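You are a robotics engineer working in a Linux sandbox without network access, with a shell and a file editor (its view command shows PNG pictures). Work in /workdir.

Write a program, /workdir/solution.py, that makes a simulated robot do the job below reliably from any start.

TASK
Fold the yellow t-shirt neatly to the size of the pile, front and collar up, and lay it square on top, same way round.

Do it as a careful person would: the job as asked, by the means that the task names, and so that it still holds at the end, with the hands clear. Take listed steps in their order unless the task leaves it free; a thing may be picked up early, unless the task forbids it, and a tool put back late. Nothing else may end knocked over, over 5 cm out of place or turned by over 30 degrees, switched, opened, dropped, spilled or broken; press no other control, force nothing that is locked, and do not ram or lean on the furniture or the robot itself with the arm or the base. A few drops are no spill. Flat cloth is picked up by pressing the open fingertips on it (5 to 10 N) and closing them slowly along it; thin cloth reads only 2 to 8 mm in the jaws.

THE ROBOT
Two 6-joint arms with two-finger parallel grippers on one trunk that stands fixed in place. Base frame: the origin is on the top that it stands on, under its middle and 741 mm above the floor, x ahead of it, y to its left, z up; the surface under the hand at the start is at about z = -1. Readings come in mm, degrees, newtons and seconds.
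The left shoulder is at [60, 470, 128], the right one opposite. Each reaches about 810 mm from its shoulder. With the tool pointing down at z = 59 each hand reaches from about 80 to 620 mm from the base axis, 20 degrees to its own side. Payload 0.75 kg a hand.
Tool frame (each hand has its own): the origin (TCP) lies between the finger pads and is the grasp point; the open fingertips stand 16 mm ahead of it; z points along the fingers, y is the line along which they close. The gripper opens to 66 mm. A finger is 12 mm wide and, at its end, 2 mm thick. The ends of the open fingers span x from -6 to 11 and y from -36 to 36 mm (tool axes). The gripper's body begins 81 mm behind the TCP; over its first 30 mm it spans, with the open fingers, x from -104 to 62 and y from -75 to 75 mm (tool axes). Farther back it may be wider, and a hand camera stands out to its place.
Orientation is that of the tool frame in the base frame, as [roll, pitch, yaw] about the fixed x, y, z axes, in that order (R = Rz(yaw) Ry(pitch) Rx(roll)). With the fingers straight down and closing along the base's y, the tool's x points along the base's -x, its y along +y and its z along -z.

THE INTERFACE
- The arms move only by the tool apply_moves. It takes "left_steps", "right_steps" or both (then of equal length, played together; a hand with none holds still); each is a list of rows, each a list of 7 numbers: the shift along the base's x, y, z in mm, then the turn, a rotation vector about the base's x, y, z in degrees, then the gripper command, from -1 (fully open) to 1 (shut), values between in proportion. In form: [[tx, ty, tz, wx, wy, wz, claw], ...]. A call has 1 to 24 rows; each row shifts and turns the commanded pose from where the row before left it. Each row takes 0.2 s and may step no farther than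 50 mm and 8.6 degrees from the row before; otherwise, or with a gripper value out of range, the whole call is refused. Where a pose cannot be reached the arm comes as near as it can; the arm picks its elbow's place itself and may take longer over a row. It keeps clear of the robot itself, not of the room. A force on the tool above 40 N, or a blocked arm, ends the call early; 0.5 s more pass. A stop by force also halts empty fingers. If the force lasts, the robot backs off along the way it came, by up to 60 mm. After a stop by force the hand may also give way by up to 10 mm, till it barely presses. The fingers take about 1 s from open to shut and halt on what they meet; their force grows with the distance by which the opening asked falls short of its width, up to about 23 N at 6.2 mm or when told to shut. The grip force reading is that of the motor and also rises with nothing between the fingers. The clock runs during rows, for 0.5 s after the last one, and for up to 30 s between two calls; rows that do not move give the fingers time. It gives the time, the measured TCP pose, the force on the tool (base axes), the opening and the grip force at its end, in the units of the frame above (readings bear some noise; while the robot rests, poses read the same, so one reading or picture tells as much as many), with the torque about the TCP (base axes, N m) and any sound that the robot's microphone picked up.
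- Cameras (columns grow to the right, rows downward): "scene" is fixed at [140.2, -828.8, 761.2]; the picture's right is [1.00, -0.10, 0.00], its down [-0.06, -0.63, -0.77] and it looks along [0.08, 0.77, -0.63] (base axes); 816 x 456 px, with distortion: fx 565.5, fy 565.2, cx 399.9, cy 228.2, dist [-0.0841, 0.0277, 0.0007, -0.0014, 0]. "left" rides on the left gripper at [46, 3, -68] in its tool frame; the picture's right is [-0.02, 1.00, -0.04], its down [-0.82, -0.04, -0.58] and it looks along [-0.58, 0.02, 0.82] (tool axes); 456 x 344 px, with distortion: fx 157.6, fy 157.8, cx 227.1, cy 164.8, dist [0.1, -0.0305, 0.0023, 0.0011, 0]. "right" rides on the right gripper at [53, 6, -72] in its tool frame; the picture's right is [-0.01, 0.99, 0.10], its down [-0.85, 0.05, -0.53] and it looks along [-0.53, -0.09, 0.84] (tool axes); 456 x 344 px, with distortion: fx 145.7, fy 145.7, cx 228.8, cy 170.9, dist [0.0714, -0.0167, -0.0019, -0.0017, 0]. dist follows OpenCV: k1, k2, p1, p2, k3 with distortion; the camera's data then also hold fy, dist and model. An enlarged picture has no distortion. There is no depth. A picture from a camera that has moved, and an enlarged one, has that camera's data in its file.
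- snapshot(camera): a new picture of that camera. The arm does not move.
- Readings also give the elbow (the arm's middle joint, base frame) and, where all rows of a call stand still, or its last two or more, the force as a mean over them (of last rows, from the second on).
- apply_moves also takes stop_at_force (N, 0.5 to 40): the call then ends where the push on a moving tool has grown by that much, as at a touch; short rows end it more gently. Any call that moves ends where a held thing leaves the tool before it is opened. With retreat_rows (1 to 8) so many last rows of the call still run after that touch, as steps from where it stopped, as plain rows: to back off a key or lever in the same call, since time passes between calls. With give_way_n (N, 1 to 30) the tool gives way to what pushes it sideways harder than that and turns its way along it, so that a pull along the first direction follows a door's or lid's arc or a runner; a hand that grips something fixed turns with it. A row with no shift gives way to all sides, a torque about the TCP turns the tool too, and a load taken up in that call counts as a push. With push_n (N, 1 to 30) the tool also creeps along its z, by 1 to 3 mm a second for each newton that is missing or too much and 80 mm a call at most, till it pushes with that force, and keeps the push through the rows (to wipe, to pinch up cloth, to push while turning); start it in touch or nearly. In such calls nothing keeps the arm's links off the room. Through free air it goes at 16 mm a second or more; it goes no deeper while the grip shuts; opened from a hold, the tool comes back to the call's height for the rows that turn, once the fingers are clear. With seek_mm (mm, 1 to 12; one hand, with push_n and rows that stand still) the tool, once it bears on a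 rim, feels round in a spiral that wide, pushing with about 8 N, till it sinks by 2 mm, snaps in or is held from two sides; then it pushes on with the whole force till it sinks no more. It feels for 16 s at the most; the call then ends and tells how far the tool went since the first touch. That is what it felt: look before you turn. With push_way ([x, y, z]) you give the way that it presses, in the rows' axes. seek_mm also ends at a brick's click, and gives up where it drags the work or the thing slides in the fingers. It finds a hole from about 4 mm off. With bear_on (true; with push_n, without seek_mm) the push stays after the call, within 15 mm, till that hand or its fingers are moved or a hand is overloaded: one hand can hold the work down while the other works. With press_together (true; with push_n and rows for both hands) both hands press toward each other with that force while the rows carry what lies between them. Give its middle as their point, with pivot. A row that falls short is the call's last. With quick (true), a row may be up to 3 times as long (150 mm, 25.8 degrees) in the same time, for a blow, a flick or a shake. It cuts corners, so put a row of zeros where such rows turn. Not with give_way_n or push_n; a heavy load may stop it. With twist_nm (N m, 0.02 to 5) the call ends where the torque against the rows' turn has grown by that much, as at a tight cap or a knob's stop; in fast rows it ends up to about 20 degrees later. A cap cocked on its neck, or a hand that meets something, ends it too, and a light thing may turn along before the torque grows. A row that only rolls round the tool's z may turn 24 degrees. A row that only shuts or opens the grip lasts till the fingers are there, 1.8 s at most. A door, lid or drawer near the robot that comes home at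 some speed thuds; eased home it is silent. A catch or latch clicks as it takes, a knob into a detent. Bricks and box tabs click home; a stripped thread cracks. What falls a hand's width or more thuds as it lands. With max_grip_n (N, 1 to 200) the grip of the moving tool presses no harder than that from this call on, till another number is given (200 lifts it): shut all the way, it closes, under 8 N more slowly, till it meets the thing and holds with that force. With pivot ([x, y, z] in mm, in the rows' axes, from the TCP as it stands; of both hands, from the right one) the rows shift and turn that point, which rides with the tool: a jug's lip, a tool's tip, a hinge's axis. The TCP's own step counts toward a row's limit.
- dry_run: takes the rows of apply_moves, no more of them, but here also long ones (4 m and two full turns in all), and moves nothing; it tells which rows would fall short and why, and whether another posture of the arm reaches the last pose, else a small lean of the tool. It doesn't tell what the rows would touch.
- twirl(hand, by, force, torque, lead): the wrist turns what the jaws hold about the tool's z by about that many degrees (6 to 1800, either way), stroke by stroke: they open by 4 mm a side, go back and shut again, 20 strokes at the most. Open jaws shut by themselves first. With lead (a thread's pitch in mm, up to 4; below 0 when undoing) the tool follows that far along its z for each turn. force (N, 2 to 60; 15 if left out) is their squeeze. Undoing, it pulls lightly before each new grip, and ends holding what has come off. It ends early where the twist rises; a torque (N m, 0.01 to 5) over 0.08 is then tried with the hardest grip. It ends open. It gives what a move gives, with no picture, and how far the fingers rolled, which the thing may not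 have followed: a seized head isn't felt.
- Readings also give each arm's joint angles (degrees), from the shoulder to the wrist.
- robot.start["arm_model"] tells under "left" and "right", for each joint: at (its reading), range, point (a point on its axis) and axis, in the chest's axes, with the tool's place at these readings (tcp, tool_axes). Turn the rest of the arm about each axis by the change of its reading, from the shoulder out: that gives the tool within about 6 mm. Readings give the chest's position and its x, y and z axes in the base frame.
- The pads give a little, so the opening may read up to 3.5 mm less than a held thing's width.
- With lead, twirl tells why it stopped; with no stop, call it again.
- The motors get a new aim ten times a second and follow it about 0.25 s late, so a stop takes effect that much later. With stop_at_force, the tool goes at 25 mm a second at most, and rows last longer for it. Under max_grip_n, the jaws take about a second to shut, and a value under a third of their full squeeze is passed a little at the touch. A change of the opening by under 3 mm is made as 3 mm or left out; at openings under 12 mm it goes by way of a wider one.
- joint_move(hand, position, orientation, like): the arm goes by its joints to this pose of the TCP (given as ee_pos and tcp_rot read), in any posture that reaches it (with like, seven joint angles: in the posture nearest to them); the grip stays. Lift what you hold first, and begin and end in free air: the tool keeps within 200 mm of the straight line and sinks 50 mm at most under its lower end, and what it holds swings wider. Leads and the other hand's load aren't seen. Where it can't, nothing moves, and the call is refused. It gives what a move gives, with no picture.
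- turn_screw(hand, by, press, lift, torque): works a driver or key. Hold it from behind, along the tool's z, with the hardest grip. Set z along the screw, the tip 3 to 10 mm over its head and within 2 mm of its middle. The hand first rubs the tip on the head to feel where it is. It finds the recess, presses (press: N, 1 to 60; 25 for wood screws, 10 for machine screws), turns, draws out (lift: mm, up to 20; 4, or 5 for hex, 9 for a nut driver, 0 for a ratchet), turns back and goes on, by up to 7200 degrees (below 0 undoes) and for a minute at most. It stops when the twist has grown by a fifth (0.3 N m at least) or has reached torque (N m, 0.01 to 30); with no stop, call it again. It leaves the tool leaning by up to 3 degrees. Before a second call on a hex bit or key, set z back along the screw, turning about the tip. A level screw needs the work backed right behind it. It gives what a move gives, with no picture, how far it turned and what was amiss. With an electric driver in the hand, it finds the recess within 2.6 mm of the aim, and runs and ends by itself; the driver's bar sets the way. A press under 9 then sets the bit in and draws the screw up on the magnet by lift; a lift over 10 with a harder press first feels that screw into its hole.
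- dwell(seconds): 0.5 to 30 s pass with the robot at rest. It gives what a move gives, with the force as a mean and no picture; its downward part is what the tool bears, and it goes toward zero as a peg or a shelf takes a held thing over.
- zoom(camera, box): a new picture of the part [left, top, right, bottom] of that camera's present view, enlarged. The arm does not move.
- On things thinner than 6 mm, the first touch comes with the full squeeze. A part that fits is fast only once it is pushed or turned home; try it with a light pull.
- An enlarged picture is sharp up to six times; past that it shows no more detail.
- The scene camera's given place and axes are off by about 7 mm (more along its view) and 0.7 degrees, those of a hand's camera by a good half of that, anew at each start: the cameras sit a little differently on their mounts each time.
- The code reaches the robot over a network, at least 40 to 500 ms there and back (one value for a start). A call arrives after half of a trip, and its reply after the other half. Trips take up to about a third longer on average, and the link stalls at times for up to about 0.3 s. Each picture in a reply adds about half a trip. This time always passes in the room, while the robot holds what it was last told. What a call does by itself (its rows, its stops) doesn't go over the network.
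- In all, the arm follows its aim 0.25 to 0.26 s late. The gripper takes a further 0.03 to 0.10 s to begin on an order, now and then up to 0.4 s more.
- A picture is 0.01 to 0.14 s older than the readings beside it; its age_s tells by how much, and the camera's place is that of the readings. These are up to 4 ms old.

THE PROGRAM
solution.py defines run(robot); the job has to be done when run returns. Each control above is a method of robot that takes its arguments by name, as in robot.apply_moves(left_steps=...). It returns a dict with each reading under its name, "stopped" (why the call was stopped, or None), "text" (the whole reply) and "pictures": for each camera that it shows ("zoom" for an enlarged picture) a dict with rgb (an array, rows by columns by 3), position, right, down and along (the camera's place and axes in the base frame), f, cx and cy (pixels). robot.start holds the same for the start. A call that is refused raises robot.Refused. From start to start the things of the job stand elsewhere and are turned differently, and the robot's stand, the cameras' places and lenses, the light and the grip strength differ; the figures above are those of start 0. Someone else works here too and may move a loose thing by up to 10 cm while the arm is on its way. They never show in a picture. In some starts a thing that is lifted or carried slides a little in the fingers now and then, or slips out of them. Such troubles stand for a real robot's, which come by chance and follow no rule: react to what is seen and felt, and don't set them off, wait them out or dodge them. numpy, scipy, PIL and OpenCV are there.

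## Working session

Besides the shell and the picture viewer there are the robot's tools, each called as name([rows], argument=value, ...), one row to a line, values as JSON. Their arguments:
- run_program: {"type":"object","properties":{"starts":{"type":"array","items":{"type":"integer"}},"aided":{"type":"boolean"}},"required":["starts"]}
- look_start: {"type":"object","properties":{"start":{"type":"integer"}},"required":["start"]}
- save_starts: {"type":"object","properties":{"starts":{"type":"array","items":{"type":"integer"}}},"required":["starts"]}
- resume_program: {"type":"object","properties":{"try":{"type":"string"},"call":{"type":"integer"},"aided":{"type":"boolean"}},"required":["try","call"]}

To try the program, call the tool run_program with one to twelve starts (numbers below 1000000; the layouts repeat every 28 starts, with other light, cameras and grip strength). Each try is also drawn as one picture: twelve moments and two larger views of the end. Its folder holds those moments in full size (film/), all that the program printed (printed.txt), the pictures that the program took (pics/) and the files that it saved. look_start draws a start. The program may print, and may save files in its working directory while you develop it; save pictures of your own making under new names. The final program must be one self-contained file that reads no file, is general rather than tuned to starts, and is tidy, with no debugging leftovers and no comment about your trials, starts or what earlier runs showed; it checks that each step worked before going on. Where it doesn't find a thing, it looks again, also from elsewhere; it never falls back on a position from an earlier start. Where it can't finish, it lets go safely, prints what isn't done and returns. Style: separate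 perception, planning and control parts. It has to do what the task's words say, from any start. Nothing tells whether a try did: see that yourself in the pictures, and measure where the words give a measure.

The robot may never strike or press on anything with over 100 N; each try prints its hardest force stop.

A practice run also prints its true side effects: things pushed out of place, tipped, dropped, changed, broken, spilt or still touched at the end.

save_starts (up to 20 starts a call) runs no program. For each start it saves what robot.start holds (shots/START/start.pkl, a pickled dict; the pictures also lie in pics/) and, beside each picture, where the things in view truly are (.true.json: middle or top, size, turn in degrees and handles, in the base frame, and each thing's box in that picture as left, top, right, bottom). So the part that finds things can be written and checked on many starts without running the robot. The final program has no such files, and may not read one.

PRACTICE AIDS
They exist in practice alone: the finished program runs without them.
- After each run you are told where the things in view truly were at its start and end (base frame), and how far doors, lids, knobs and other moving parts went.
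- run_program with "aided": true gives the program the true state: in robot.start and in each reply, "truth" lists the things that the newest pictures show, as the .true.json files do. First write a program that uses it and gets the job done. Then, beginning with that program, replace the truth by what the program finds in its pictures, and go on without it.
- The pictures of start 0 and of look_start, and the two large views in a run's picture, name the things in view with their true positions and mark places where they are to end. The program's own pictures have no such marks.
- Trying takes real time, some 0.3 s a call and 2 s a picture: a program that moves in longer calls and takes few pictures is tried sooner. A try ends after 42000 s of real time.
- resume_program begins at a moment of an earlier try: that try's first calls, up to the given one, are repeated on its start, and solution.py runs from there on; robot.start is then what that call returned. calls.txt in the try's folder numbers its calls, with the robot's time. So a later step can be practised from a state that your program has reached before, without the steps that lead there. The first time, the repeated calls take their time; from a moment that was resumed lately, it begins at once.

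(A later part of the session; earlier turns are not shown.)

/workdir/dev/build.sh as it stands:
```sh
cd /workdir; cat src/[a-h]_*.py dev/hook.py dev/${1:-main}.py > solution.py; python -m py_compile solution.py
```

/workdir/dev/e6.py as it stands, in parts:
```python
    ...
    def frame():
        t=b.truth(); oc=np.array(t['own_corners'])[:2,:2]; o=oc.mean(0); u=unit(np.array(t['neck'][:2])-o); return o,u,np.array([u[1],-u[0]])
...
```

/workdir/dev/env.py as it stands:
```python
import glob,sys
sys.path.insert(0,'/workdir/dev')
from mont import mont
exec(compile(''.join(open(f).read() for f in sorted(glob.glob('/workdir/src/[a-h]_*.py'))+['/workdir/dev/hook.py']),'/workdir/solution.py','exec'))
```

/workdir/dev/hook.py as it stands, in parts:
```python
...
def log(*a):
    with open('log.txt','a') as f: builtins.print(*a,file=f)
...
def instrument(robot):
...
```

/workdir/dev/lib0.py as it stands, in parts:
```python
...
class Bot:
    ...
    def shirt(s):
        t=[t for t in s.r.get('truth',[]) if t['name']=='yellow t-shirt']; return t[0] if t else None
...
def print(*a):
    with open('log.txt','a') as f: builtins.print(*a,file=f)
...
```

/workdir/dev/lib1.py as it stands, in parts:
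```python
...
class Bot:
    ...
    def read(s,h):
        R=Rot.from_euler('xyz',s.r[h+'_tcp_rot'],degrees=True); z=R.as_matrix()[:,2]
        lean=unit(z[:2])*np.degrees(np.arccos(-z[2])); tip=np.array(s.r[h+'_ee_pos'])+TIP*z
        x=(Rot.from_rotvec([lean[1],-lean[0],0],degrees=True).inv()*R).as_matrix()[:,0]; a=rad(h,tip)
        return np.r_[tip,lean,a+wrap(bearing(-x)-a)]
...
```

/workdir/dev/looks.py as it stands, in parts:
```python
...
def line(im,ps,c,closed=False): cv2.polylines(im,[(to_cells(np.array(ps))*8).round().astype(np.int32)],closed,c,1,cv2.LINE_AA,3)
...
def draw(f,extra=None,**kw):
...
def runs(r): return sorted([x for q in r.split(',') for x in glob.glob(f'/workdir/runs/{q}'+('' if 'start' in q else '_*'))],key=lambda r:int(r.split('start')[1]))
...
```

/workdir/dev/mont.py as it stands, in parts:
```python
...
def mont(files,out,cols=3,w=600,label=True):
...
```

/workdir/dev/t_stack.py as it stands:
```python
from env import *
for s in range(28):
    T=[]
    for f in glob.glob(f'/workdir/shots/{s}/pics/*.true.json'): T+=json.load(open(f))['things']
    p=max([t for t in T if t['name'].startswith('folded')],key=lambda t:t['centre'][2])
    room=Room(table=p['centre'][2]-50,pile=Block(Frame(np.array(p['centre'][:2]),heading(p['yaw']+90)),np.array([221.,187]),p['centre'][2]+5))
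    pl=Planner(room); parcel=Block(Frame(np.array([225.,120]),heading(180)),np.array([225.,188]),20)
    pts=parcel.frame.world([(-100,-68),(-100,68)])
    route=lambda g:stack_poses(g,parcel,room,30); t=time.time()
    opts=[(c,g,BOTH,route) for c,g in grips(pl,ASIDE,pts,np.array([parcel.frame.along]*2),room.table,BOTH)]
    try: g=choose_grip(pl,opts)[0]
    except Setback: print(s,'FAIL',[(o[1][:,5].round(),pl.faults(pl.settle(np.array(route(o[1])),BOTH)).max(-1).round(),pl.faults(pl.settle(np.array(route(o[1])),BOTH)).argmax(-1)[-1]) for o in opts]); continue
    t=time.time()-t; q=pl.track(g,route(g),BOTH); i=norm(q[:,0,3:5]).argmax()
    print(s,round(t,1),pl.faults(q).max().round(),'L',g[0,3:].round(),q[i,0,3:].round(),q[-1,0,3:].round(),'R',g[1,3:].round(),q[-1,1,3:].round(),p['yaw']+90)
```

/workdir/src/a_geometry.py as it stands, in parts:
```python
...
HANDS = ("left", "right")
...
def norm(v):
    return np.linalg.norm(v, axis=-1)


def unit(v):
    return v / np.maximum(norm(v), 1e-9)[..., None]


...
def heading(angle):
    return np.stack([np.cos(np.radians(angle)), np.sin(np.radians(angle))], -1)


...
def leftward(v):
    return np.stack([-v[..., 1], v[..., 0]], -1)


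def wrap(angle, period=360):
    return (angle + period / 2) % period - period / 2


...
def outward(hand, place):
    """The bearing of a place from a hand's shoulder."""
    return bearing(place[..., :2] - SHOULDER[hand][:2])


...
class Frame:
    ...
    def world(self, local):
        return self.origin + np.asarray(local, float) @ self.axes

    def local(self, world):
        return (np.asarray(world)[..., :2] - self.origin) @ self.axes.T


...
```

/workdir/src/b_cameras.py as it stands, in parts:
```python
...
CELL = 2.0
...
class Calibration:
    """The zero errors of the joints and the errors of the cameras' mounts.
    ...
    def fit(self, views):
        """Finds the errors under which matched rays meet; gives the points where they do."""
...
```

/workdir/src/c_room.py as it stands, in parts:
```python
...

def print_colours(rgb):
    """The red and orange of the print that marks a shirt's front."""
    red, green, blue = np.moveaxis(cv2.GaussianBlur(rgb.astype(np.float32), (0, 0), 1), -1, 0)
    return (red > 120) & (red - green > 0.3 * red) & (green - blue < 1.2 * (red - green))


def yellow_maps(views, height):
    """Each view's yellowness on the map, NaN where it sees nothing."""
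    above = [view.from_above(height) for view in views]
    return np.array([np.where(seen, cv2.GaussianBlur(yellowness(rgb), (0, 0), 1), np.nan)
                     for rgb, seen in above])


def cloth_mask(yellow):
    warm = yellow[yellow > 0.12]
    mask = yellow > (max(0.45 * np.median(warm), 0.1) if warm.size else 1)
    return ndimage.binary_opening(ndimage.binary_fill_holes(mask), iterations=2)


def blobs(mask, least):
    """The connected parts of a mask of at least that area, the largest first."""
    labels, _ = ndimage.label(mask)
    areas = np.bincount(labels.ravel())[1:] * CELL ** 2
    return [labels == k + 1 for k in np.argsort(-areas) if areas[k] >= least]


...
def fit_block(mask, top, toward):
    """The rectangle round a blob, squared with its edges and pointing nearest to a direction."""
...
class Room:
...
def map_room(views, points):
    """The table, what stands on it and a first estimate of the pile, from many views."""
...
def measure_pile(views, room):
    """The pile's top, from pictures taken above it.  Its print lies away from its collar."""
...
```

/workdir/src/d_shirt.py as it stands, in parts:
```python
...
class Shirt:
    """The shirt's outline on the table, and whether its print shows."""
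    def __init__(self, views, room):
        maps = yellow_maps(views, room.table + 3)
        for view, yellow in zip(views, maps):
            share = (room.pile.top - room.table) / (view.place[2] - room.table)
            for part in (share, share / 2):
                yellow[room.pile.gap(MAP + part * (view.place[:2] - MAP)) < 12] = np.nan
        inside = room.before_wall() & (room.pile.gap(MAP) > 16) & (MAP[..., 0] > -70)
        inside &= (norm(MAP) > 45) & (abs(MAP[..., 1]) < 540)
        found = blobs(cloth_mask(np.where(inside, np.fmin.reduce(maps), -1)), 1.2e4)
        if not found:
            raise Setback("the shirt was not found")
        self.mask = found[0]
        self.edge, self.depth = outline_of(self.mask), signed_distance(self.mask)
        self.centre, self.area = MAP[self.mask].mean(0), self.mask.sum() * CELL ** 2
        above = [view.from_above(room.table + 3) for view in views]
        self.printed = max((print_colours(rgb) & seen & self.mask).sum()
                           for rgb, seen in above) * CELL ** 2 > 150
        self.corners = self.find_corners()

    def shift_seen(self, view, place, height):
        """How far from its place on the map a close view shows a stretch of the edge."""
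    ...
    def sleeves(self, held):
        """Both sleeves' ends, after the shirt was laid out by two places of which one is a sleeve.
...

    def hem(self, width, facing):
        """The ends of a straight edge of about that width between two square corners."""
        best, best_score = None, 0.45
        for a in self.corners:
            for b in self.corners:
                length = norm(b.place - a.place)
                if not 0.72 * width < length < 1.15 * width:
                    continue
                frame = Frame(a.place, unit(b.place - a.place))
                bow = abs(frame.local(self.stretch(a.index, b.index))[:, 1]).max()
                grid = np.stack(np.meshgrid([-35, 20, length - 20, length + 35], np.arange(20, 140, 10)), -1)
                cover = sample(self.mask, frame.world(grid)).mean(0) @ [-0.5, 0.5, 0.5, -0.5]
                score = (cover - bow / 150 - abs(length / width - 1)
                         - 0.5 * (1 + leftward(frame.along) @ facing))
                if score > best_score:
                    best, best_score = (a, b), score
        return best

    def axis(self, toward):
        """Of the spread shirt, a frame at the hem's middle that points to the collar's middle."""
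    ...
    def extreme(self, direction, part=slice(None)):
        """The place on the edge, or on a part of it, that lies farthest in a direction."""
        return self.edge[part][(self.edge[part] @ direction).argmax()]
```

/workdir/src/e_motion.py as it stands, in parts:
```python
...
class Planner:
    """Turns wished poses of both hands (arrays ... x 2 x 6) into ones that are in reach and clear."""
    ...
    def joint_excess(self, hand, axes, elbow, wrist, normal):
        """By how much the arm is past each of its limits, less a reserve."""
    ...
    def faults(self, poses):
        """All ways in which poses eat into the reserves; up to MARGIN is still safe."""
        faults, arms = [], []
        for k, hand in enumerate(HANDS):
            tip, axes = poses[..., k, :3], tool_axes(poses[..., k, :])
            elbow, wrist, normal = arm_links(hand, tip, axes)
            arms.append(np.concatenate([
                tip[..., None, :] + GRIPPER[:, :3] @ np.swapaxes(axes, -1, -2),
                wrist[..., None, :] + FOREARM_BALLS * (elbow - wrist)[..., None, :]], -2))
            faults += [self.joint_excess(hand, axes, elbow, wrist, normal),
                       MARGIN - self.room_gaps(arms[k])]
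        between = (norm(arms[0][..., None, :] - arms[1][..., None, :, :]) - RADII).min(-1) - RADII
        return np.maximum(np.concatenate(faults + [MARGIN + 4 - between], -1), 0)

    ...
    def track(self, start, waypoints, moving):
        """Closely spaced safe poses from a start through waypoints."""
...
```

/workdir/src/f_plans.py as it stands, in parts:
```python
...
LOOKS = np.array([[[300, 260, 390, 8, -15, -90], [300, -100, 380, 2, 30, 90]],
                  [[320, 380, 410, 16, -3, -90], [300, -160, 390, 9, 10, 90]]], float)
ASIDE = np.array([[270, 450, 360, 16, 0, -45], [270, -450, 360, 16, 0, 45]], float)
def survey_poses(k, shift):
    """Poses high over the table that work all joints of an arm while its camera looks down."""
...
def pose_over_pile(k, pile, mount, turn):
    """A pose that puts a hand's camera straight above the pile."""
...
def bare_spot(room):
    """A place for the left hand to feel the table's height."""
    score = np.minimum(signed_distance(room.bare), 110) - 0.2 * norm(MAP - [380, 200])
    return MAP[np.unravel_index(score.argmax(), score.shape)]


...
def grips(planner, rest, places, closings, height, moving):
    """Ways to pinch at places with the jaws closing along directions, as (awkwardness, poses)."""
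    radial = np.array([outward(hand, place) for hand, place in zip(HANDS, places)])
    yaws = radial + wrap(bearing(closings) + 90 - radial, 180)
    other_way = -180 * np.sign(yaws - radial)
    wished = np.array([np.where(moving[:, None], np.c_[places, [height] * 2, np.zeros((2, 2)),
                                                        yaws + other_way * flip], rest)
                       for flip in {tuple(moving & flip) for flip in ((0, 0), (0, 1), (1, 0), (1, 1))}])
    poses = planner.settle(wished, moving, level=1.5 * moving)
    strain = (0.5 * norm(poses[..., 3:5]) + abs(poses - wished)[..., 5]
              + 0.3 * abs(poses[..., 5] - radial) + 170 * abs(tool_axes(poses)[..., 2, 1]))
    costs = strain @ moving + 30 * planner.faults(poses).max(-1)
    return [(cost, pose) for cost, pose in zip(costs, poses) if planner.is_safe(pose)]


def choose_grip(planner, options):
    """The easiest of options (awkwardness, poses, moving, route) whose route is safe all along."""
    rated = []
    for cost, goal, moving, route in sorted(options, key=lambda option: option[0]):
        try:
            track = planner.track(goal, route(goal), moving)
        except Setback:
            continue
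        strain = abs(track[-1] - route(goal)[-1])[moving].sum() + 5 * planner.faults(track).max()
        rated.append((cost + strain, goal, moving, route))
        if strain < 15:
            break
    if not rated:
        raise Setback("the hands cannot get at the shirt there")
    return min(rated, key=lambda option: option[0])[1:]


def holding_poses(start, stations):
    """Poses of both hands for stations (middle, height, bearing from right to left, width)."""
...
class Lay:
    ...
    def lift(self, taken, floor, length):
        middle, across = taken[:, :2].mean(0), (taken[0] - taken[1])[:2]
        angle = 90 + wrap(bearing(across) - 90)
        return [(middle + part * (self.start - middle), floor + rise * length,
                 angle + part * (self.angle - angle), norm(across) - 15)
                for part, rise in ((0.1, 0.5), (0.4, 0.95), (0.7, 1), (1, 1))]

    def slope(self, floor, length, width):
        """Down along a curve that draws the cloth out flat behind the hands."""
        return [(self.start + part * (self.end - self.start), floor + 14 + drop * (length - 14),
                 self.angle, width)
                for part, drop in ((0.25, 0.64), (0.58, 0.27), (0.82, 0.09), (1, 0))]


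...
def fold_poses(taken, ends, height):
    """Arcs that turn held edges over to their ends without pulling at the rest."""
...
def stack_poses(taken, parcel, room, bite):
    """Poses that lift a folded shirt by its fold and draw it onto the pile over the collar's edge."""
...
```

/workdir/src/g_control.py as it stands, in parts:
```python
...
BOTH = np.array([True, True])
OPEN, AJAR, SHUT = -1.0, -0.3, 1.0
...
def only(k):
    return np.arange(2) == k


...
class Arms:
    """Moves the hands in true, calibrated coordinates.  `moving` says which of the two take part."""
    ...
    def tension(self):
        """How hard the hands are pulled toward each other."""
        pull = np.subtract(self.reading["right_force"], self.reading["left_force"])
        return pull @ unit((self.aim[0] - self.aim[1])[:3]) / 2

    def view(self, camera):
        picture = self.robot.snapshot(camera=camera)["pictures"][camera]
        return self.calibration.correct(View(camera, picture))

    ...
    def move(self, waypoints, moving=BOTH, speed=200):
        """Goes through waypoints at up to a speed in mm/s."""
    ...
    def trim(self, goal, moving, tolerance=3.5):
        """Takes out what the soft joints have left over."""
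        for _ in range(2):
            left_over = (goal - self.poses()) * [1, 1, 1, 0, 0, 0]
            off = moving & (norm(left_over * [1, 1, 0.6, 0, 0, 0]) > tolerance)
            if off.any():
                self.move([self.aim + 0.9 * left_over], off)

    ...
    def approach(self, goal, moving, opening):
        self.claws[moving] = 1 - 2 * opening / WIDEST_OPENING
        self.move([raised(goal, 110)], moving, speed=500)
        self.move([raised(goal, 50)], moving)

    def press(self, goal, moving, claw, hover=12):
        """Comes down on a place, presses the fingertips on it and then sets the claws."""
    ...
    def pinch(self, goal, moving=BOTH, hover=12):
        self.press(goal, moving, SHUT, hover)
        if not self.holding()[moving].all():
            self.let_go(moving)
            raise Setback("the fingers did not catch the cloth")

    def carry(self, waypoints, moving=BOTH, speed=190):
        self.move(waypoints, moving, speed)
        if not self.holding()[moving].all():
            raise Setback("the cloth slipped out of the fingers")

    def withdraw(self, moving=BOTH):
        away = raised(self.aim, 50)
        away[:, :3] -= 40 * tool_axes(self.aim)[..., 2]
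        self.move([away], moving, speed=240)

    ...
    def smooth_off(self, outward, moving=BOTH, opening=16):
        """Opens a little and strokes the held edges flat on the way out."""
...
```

```bash
cd /workdir; python - <<'E'
p='src/e_motion.py'; s=open(p).read()
s=s.replace('''            faults += [self.joint_excess(hand, axes, elbow, wrist, normal),
''','''            wound = abs(poses[..., k, 5] - outward(hand, tip))[..., None]
            faults += [self.joint_excess(hand, axes, elbow, wrist, normal), 2 * (wound - 158),
''')
open(p,'w').write(s)
p='src/f_plans.py'; s=open(p).read()
s=s.replace('''        radial = np.array([outward(hand, place) for hand, place in zip(HANDS, places)])
        square = start[:, 5] + wrap(first - start[:, 5], 180)
        yaws = np.clip(square + wrap(angle - first), radial - 140, radial + 140)
''','''        yaws = start[:, 5] + wrap(first - start[:, 5], 180) + wrap(angle - first)
''')
s=s.replace("strain = abs(track[-1] - route(goal)[-1])[moving].sum() + 5 * planner.faults(track).max()","off = (track[-1] - route(goal)[-1])[moving]\n        strain = (0.4 * norm(off[:, 3:5]) + abs(off[:, 5])).sum() + 2 * planner.faults(track).max()")
open(p,'w').write(s)
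E
cat > src/h_job.py <<'E'
# ======================================================================================
# The job
# ======================================================================================

class Job:
    def __init__(self, robot):
        self.calibration = Calibration(robot.start)
        self.planner = Planner(Room())
        self.arms = Arms(robot, self.calibration, self.planner)

    @property
    def room(self):
        return self.planner.room

    def survey(self, shift=0):
        arms = self.arms
        arms.move([ASIDE], speed=500)
        views = [arms.view("scene")]
        for k, hand in enumerate(HANDS):
            for pose in survey_poses(k, shift):
                arms.move([[pose, pose]], only(k), speed=500)
                views.append(arms.view(hand))
            arms.move([ASIDE], only(k), speed=500)
        points = self.calibration.fit(views)
        arms.aim = arms.poses()
        self.planner.room = map_room(views[1:], points)
        self.look_at_pile()
        self.feel_table()

    def view_of_pile(self):
        k = int(self.room.pile.frame.origin[1] < 0)
        poses, views = ASIDE.copy(), []
        self.arms.claws[:] = OPEN
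        for turn in (-90, 90):
            poses[k] = pose_over_pile(k, self.room.pile, self.calibration.mounts[HANDS[k]][0], turn)
            self.arms.move([poses], speed=500)
            views.append(self.arms.view(HANDS[k]))
        return views

    def look_at_pile(self):
        for _ in range(3):
            before = self.room.pile.frame.origin
            self.room.pile = measure_pile(self.view_of_pile(), self.room)
            if norm(self.room.pile.frame.origin - before) < 20:
                return

    def feel_table(self):
        spot = bare_spot(self.room)
        goal = np.array([[*spot, -5, 0, 0, outward("left", spot)], self.arms.aim[1]])
        self.arms.approach(goal, only(0), 13)
        self.arms.press(goal, only(0), 0.6, hover=25)
        self.room.table = self.arms.poses()[0, 2]
        self.arms.withdraw(only(0))

    def look(self):
        self.arms.claws[:] = OPEN
        views = []
        for poses in LOOKS:
            self.arms.move([poses], speed=500)
            views += [self.arms.view(hand) for hand in HANDS]
        return Shirt(views, self.room)

    def take(self, shirt, choices, bite, hover=12):
        """Pinches the shirt's edge in the easiest of choices (places, inward, moving, route)."""
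        arms, opening = self.arms, bite + 8
        goal, moving, route = choose_grip(self.planner, [
            (cost, goal, moving, route) for places, inward, moving, route in choices
            for cost, goal in grips(self.planner, ASIDE, places + (bite - opening / 2) * inward,
                                    inward, self.room.table, moving)])
        if not moving.all():
            arms.move([ASIDE], ~moving, speed=500)
        arms.approach(goal, moving, opening)
        for k in np.flatnonzero(moving):
            goal[k, :2] += shirt.shift_seen(arms.view(HANDS[k]), goal[k, :2], self.room.table + 2)
        arms.pinch(goal, moving, hover)
        return goal, moving, route

    def spread(self, shirt, pairs, bite, lay, length, widest=0):
        arms, floor = self.arms, self.room.table

        def route(taken):
            stations = lay.lift(taken, floor, length)
            return holding_poses(taken, stations + lay.slope(floor, length, max(widest, stations[-1][3])))

        taken, _, _ = self.take(shirt, [(np.array([c.place for c in pair]), np.array([c.inward for c in pair]),
                                         BOTH, route) for pair in pairs], bite)
        stations = lay.lift(taken, floor, length)
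        arms.carry(holding_poses(taken, stations), speed=240)
        width, slack = stations[-1][3], []
        while width < widest - 5:
            width = min(width + 20, widest)
            arms.carry(holding_poses(taken, [(*stations[-1][:3], width)]), speed=110)
            slack.append(arms.tension())
            if slack[-1] > max(min(slack) + 4, 6.5):
                width -= 10
                break
        arms.carry(holding_poses(taken, lay.slope(floor, length, width)))
        self.held = arms.poses()[:, :2]
        arms.smooth_off(unit(unit(lay.end - lay.start) + np.outer([0.4, -0.4], heading(lay.angle))))

    def fold_over(self, shirt, places, targets, choices, layers, bite=24):
        """Takes the edge at places and lays it over so that these come to lie on targets."""
        way = unit(targets - places)

        def route(taken):
            return fold_poses(taken, targets - bite * way, self.room.table + 6 + 1.5 * layers)

        taken, moving, _ = self.take(shirt, [(places, way, moving, route) for moving in choices], bite)
        self.arms.carry(route(taken), moving, speed=150)
        self.arms.trim(route(taken)[-1], moving)
        self.arms.smooth_off(way, moving)

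    def stack(self, shirt, parcel, bite=34):
        along, half = parcel.frame.along, parcel.size[1] / 2 - 24
        across = parcel.frame.local(shirt.edge)[:, 1]
        places = np.array([shirt.extreme(-along, abs(across - side) < 4) for side in (-half, half)])

        def route(taken):
            return stack_poses(taken, parcel, self.room, bite)

        taken, _, _ = self.take(shirt, [(places, np.array([along] * 2), BOTH, route)], bite, hover=24)
        self.arms.carry(route(taken)[:3])
        self.arms.carry(route(taken)[3:], speed=120)
        self.arms.trim(route(taken)[-1], BOTH)
        self.arms.smooth_off(np.array([-self.room.pile.frame.along] * 2), opening=26)
E
cat > dev/x1.py <<'E'
def run(robot):
    job=Job(instrument(robot)); A=job.arms; place=job.place; L,W=job.room.pile.size
    s=job.look()
    F,length=job.axis=s.axis(place.along); log(F,length,L,W)
    def spot(s,side,what):
        u,v=F.local(s.edge).T
        if what=='sleeve': p=F.local(s.extreme(np.array([0.45,side])@F.axes,u>length/2))-[16,0]
        else: p=F.local(s.extreme(np.array([-1,side])@F.axes,u<length/2))+[15,0]
        p[1]=side*(side*v[abs(u-p[0])<4]).max(); return p
    s0=s
    for what in ('hem','sleeve'):
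        for side in (1,-1):
            p=spot(s,side,what); q=spot(s0,side,what); q[1]=side*(W-10)-q[1]; log(side,what,p,q)
            job.fold_over(s,F.world([p,p]),F.world([q,q]),[only(0),only(1)],4)
        s=job.look()
    F,length=s.axis(F.along); log(F,length); v=F.local(s.edge)[:,1]
    P=np.array([s.extreme(-F.along,abs(v-x)<4) for x in(-60,60)]); ut=min(2*(length-L-4)-10,length-30)
    job.fold_over(s,P,F.world([(ut,-60),(ut,60)]),[BOTH],8,bite=32); s=job.look()
    parcel=fit_block(s.mask,20,F.along); log(parcel)
    old=A.carry
    def c(*a,**k): old(*a,**k); A.view('scene')
    A.carry=c
    job.stack(s,parcel); job.view_of_pile(); A.move([ASIDE]); A.view('scene')
E
echo /workdir/runs/017_start1/133_look.pkl > dev/resume.txt; sh dev/build.sh x1; cd dev; python t_stack.py | cut -c1-150 | head -12
```

```text
0 1.4 7.0 L [ -2.   7. 101.] [ 13. -50.  76.] [ -7. -12.  66.] R [ -7.   4. 136.] [ 3. 13. 76.] -14.0
1 2.6 9.0 L [  1. -16. -87.] [  53.  -76. -100.] [   6.  -32. -100.] R [ -0.  11. -89.] [   0.    0. -100.] -10.0
2 0.4 0.0 L [  7. -16. -64.] [  9. -28. -69.] [  7. -22. -69.] R [  0.   5. -89.] [ -0.   0. -69.] 21.0
3 2.4 0.0 L [  6. -16. -69.] [  9. -24. -56.] [  2. -23. -55.] R [ -1.   3. -72.] [ -0.   2. -55.] 34.0
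4 1.0 0.0 L [  4. -17. -75.] [ 16. -38. -76.] [  2. -20. -76.] R [ -2.   7. -78.] [ -1.   4. -76.] 14.0
5 2.2 0.0 L [  1. -16. -87.] [ 13. -38. -82.] [  3. -17. -87.] R [ -0.  11. -89.] [  0.   9. -77.] 8.0
6 0.6 0.0 L [  1. -16. -87.] [ 20. -53. -89.] [  2. -25. -89.] R [ -0.  11. -89.] [ -1.   1. -86.] 1.0
7 2.3 7.0 L [ -2.   7. 100.] [ 18. -64.  53.] [  8. -33.  53.] R [ -6.   4. 136.] [ 0.  0. 53.] -37.0
8 2.8 0.0 L [  1. -16. -87.] [ 26. -51. -65.] [  8. -42. -65.] R [ -0.  11. -89.] [  0.   0. -65.] 25.0
9 2.6 9.0 L [  2. -11. -70.] [ 10. -38. -85.] [  5. -32. -82.] R [  3.  -1. 122.] [ 1. 10. 97.] 4.0
10 2.3 8.0 L [  3. -11. -70.] [  19.  -60. -101.] [  11.  -39. -101.] R [  3.  -1. 122.] [ 0.  0. 79.] -11.0
11 0.5 0.0 L [  7. -16. -64.] [ 18. -45. -69.] [  3. -35. -69.] R [  0.   5. -89.] [  0.   0. -69.] 21.0
```

resume_program(try="017_start1", call=133, aided=true)

```text
start 1: the program ran to its end; ended at 324 s after 100 calls; force stops 0; side effects: kids tee is still touched; picture: runs/018_start1/film.png
truly, at the start (base frame, mm): yellow t-shirt middle [246.0, 58.0, 20.0], its own corners (two of the hem, then the upper outer ends) [[258.0, 44.0, -4.0], [254.0, 110.0, -4.0], [250.0, 152.0, 0.0], [272.0, -38.0, -5.0]], the middle of its top edge [297.0, 161.0, -4.0], 24% lying open; folded yellow t-shirt middle [247.0, -297.0, 46.0], turned -100.0 degrees; folded yellow t-shirt middle [257.0, -304.0, 25.0], turned -99.0 degrees; folded yellow t-shirt middle [251.0, -300.0, 4.0], turned -101.0 degrees; price sign middle [544.0, -377.0, 46.0], turned -97.0 degrees
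truly, at the end (base frame, mm): yellow t-shirt middle [244.0, -308.0, 64.0], its own corners (two of the hem, then the upper outer ends) [[298.0, -243.0, 70.0], [243.0, -421.0, 37.0], [342.0, -373.0, 54.0], [305.0, -332.0, 58.0]], the middle of its top edge [377.0, -298.0, 27.0], 36% lying open; folded yellow t-shirt middle [242.0, -296.0, 46.0], turned -98.0 degrees; folded yellow t-shirt middle [252.0, -302.0, 25.0], turned -97.0 degrees; folded yellow t-shirt middle [246.0, -298.0, 4.0], turned -99.0 degrees; price sign middle [544.0, -377.0, 46.0], turned -97.0 degrees
```

```bash
cd /workdir/dev; grep -v "^  #" ../runs/018_start1/log.txt | cut -c1-190;  grep "pinch/press\|stack/" ../runs/018_start1/log.txt | cut -c1-170; python - <<'E'
from looks import *
d='/workdir/runs/018_start1/'
ims=[draw(f) for f in sorted(glob.glob(d+'*.pkl'))[1:]]+[cv2.imread(f)[60:420,340:700] for f in sorted(glob.glob(d+'pics/*scene.png'))[-3:]]
mont(ims,'/workdir/pics/m.png',4,480)
E
```

```text
SAVED 139 look
Frame(origin=array([547.9,  80.7]), along=array([-1., -0.])) 435.67922247226693 220.2274526372653 186.06136110294784
1 hem [ 19.6 155.2] [19.6 20.8]
SHIFT right [531.4 -66.9] [4 0]
-1 hem [  19.3 -157.6] [ 19.3 -18.4]
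SHIFT left [525.4 229.9] [ 6 -2]
SAVED 168 look
1 sleeve [290.1 207.9] [317.5 -37.9]
SHIFT right [ 261.1 -125.3] [ 2 -4]
-1 sleeve [ 289.6 -230.6] [319.2  56.8]
SHIFT left [252.8 297.2] [2 8]
SAVED 196 look
Frame(origin=array([551.7,  69.1]), along=array([-1., -0.])) 421.71359801070565
SETBACK ('no safe way for the arms was found',)
SETBACK ('no safe way for the arms was found',)
SETBACK ('no safe way for the arms was found',)
SHIFT left [544.  131.1] [ 4 -2]
SHIFT right [534.3  12.2] [2 0]
SAVED 213 look
Block(frame=Frame(origin=array([237.1,  74.8]), along=array([-1. ,  0.2])), size=array([246.8, 201.4]), top=20)
SHIFT left [351.2 132. ] [ 4 18]
SHIFT right [333.  -15.9] [4 0]
SAVED 231 pile
  #144 [2] t196 pinch/press/move 1 r [535 -67  14  12   2   5] err [-5.1 -2.1  0.3] F [-5.9, -6.1, 0.0] op 32.1
  #146 [16] t200 take/pinch/press 7 r [540 -65   8  13   3   5] err [-1.8  5.9 -8.8] F [3.2, 5.2, 8.6] op 2.2
  #155 [1] t213 pinch/press/move 1 l [531 228  14   0   0   1] err [-1.2  0.2  4.6] F [0.5, -0.9, 2.6] op 32.1
  #157 [13] t216 take/pinch/press 7 l [532 228   4   0   0   1] err [-0.2 -4.  -5.8] F [-1.5, -0.9, 8.5] op 2.0
  #173 [1] t233 pinch/press/move 1 r [ 263 -129   14    0    0    8] err [-4.3  0.   2.3] F [-0.6, 1.0, 1.9] op 31.9
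  #175 [15] t236 take/pinch/press 7 r [ 267 -129    6    0    0    8] err [ -2.3   2.6 -10.1] F [-0.2, 1.9, 11.0] op 2.4
  #184 [1] t250 pinch/press/move 1 l [255 305  14   0   0  -5] err [-3.5 -1.   2.6] F [-0.5, -0.7, 1.4] op 32.1
  #186 [16] t253 take/pinch/press 7 l [258 306   6   0   0  -5] err [-1.  -4.  -8.8] F [-0.1, -1.7, 8.1] op 2.4
  #201 [2] t271 pinch/press/move 1 l [548 129  14   2  -3 -56] err [-5.6  0.1 -2.3] F [-6.4, 4.4, -0.2] op 39.8
  #201 [2] t271 pinch/press/move 1 r [536  12  14   6  32  84] err [-1.2 -0.9  0.3] F [0.4, -0.4, 1.0] op 39.5
  #203 [20] t275 take/pinch/press 7 l [553 129  11   3  -4 -56] err [ -6.  -10.7 -10.4] F [-5.1, 1.2, 6.4] op 2.2
  #203 [20] t275 take/pinch/press 7 r [537  13   8   6  32  84] err [-0.6  3.4 -5.2] F [0.7, 1.0, 6.7] op 3.4
  #218 [4] t297 pinch/press/move 1 l [355 150  26   0  -2  77] err [-3.6 -0.4 -0.4] F [0.8, -1.1, 1.2] op 41.7
  #218 [4] t297 pinch/press/move 1 r [337 -16  26   3  16  78] err [-5.2  0.5  0.5] F [0.2, 1.6, 1.3] op 41.7
  #220 [33] t301 take/pinch/press 10 l [358 150  21   0  -2  77] err [ -0.9  -4.2 -18.5] F [0.4, -2.2, 10.4] op 5.7
  #220 [33] t301 take/pinch/press 10 r [342 -16  20   3  16  78] err [ -2.1   4.1 -15.3] F [-1.2, -0.4, 8.3] op 6.3
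  #225 [13] t312 stack/trim/move 1 l [ 151 -201   72    2  -28   74] err [17.6  3.1 -5.7] F [3.3, -3.7, 4.8] op 4.8
  #226 [14] t313 stack/smooth_off/grip 1 l [ 151 -201   72    2  -28   74] err [ -0.2   2.9 -11.4] F [0.7, -4.8, 1.8] op 25.8
  #226 [14] t313 stack/smooth_off/grip 1 r [ 144 -363   70    0    0   82] err [-0.6  0.2  0.8] F [1.8, 0.7, 0.6] op 26.0
  #227 [18] t315 stack/smooth_off/move 5 l [ 122 -196  142    2  -31   71] err [ -0.7   3.5 -28.7] F [-0.2, -1.2, -3.2] op 25.8
  #227 [18] t315 stack/smooth_off/move 5 r [ 114 -359  140    0    0   82] err [-2.8 -1.4 -4.7] F [0.5, -0.1, -1.7] op 26.0
```

View /workdir/pics/m.png

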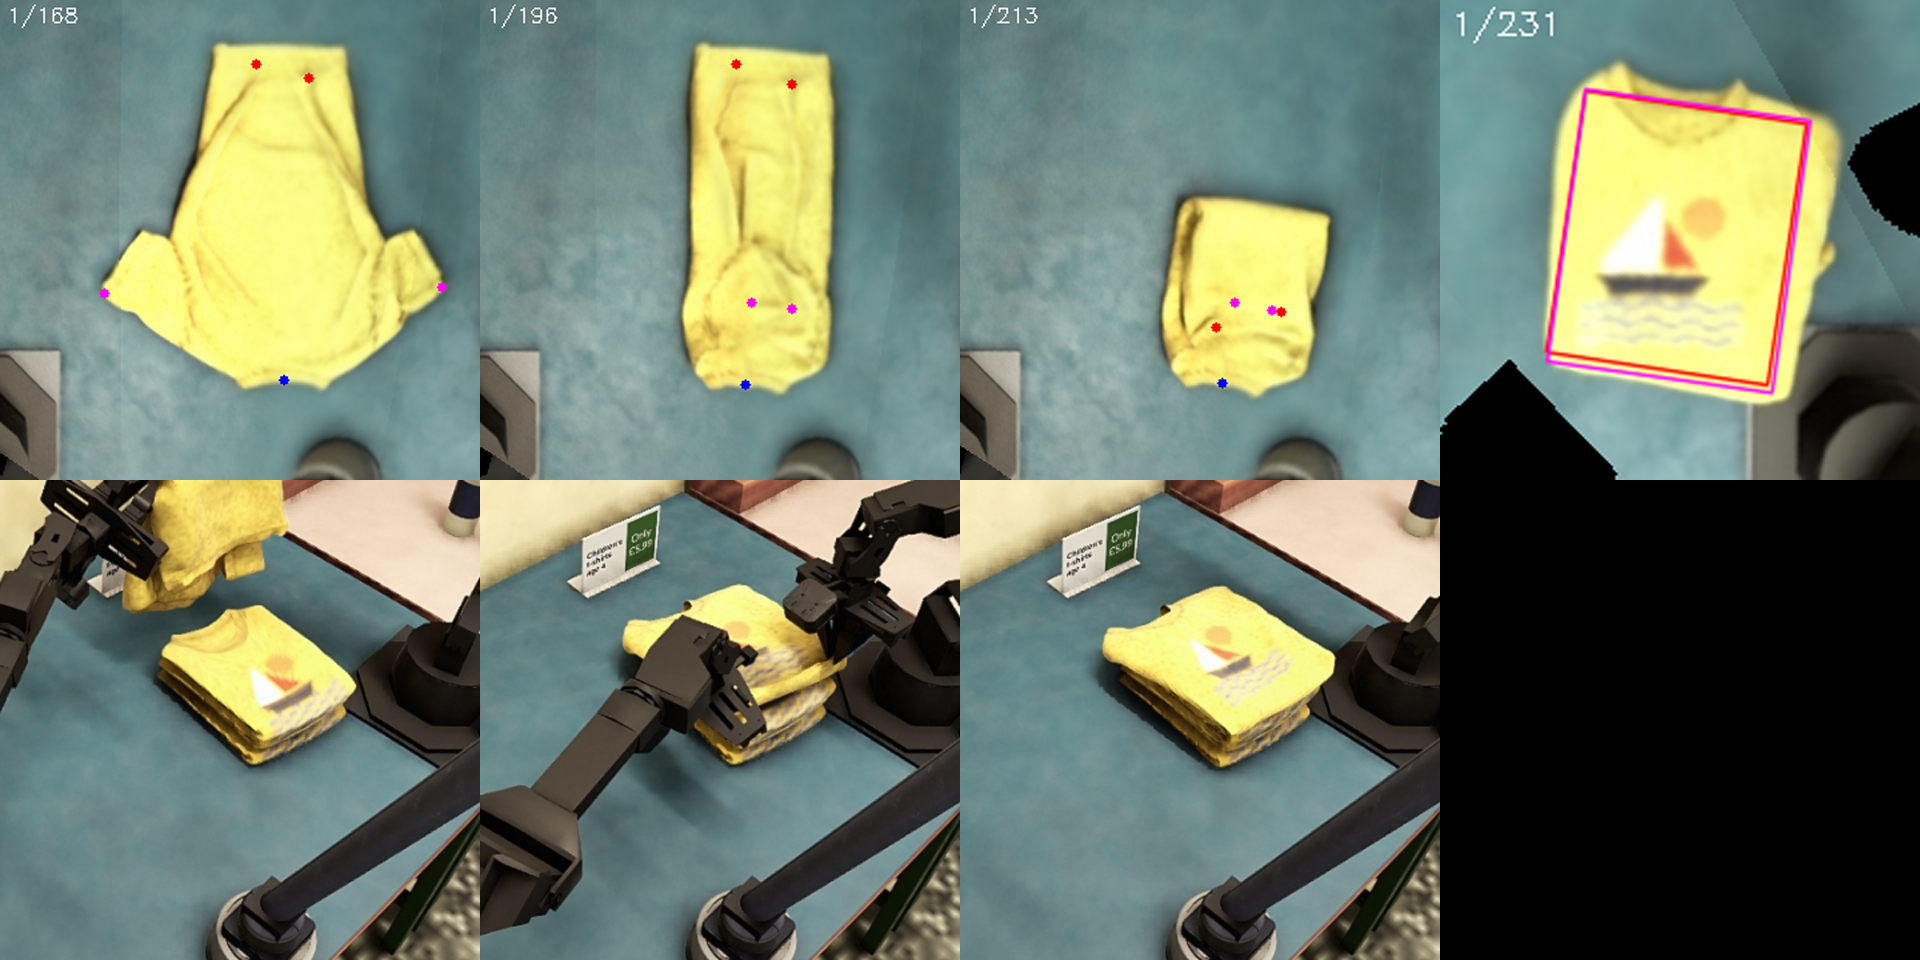

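```bash
cd /workdir/runs/018_start1; ls . film; python -c "
import cv2;im=cv2.imread('film.png');print(im.shape);h=im.shape[0];cv2.imwrite('/workdir/pics/m.png',im[int(h*0.55):])"; sed -n '/#203/,/#207/p' log.txt | cut -c1-170
```

```text
.:
139_look.pkl
143_hover_right.pk
154_hover_left.pk
168_look.pkl
172_hover_right.pk
183_hover_left.pk
196_look.pkl
199_hover_left.pk
200_hover_right.pk
213_look.pkl
216_hover_left.pk
217_hover_right.pk
231_pile.pkl
calls.txt
film
film.png
log.txt
pics
printed.txt
solution.py

film:
00_156s.png
01_165s.png
02_188s.png
03_200s.png
04_211s.png
05_237s.png
06_250s.png
07_280s.png
08_295s.png
09_306s.png
10_324s.png
11_324s.png
(1000, 1280, 3)
  #203 [20] t275 take/pinch/press 7 l [553 129  11   3  -4 -56] err [ -6.  -10.7 -10.4] F [-5.1, 1.2, 6.4] op 2.2
  #203 [20] t275 take/pinch/press 7 r [537  13   8   6  32  84] err [-0.6  3.4 -5.2] F [0.7, 1.0, 6.7] op 3.4
  #204 [38] t280 fold_over/carry/move 21 l [198 124  14  19  -4 -48] err [-0.5 -1.   6.6] F [0.3, -0.7, 2.4] op 2.0
  #204 [38] t280 fold_over/carry/move 21 r [200   4  14  29  21  87] err [ 5.  -1.3  1.1] F [1.1, 0.1, 1.8] op 3.2
  #205 [8] t281 fold_over/trim/move 1 l [198 125   8  19  -4 -48] err [-1.1 -0.9  6.5] F [1.2, 0.4, 1.0] op 2.0
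  #205 [8] t281 fold_over/trim/move 1 r [195   6  13  29  21  87] err [ 6.3 -2.7 -0.3] F [0.3, -1.4, 2.1] op 3.2
  #206 [8] t282 fold_over/smooth_off/grip 1 l [198 125   8  19  -4 -48] err [-0.6 -0.9  5.8] F [-0.2, -0.5, 1.2] op 16.0
  #206 [8] t282 fold_over/smooth_off/grip 1 r [195   6  13  29  21  87] err [ 4.9 -2.2 -0.5] F [-0.5, 0.4, 1.5] op 16.2
  #207 [9] t284 fold_over/smooth_off/move 5 l [168 125  78  19  -4 -48] err [ 0.5  5.8 -5.2] F [0.4, 0.2, -2.7] op 16.0
```

View /workdir/pics/m.png

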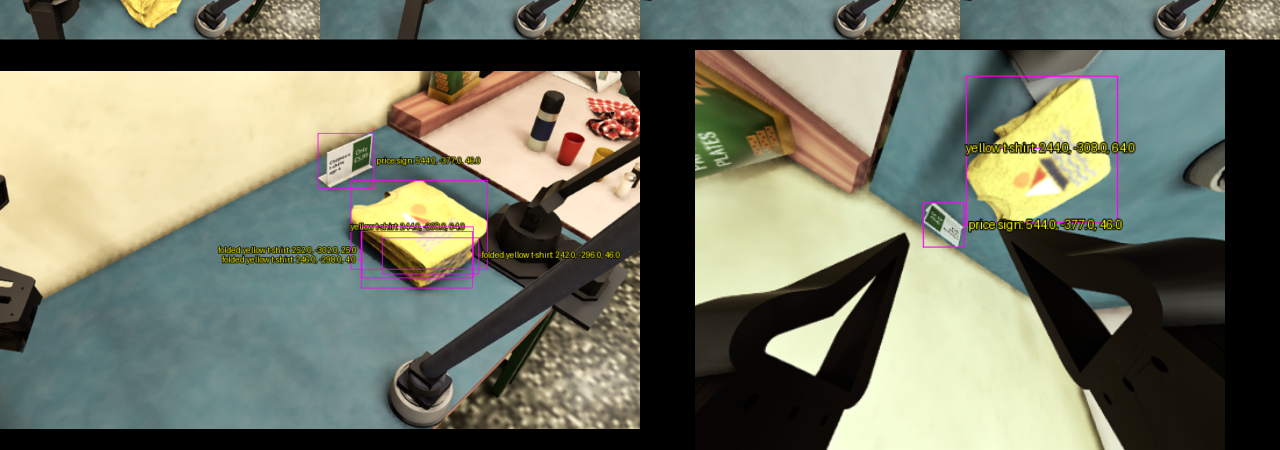

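```bash
cd /workdir; python - <<'E'
p='src/c_room.py'; s=open(p).read()
s=s[:s.index('def print_colours')]+s[s.index('def yellow_maps'):]
open(p,'w').write(s)
p='src/d_shirt.py'; s=open(p).read()
s=s.replace('''        found = blobs(cloth_mask(np.where(inside, np.fmin.reduce(maps), -1)), 1.2e4)
''','''        yellow = np.where(inside, np.fmin.reduce(maps), -1)
        found = blobs(cloth_mask(yellow), 1.2e4)
''')
s=s[:s.index('        above = [view')]+'''        plain = np.nanmedian(yellow[self.mask])
        self.printed = (yellow[self.depth > 12] < 0.45 * plain).sum() * CELL ** 2
'''+s[s.index('        self.corners = self.find'):]
s=s.replace("def hem(self, width, facing):","def hem(self, width):")
s=s.replace('''                score = (cover - bow / 150 - abs(length / width - 1)
                         - 0.5 * (1 + leftward(frame.along) @ facing))
''','''                score = cover - bow / 150 - abs(length / width - 1)
''')
s=s.replace("        return best\n","        self.score = best_score\n        return best\n")
open(p,'w').write(s)
E
cd dev; python - <<'E'
from looks import *
def ex(im,d,room):
    s=Shirt(d['views'],room); h=s.hem(316); ex.t='%d %.2f'%(s.printed,s.score)
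    if h: line(im,[c.place for c in h],(255,0,0))
    try:
        sl=s.sleeves(d['state']['held'])
        if sl: line(im,[c.place for c in sl],(0,0,255))
    except Exception as e: print(e)
ims=[]
for r in runs('015'):
    for f in sorted(glob.glob(r+'/*look.pkl'))[1:]:
        im=draw(f,ex); cv2.putText(im,ex.t,(60,300),0,0.8,(255,255,255),2); ims.append(im)
mont(ims,'/workdir/pics/m.png',9,215)
E
```

```text
(no output)
```

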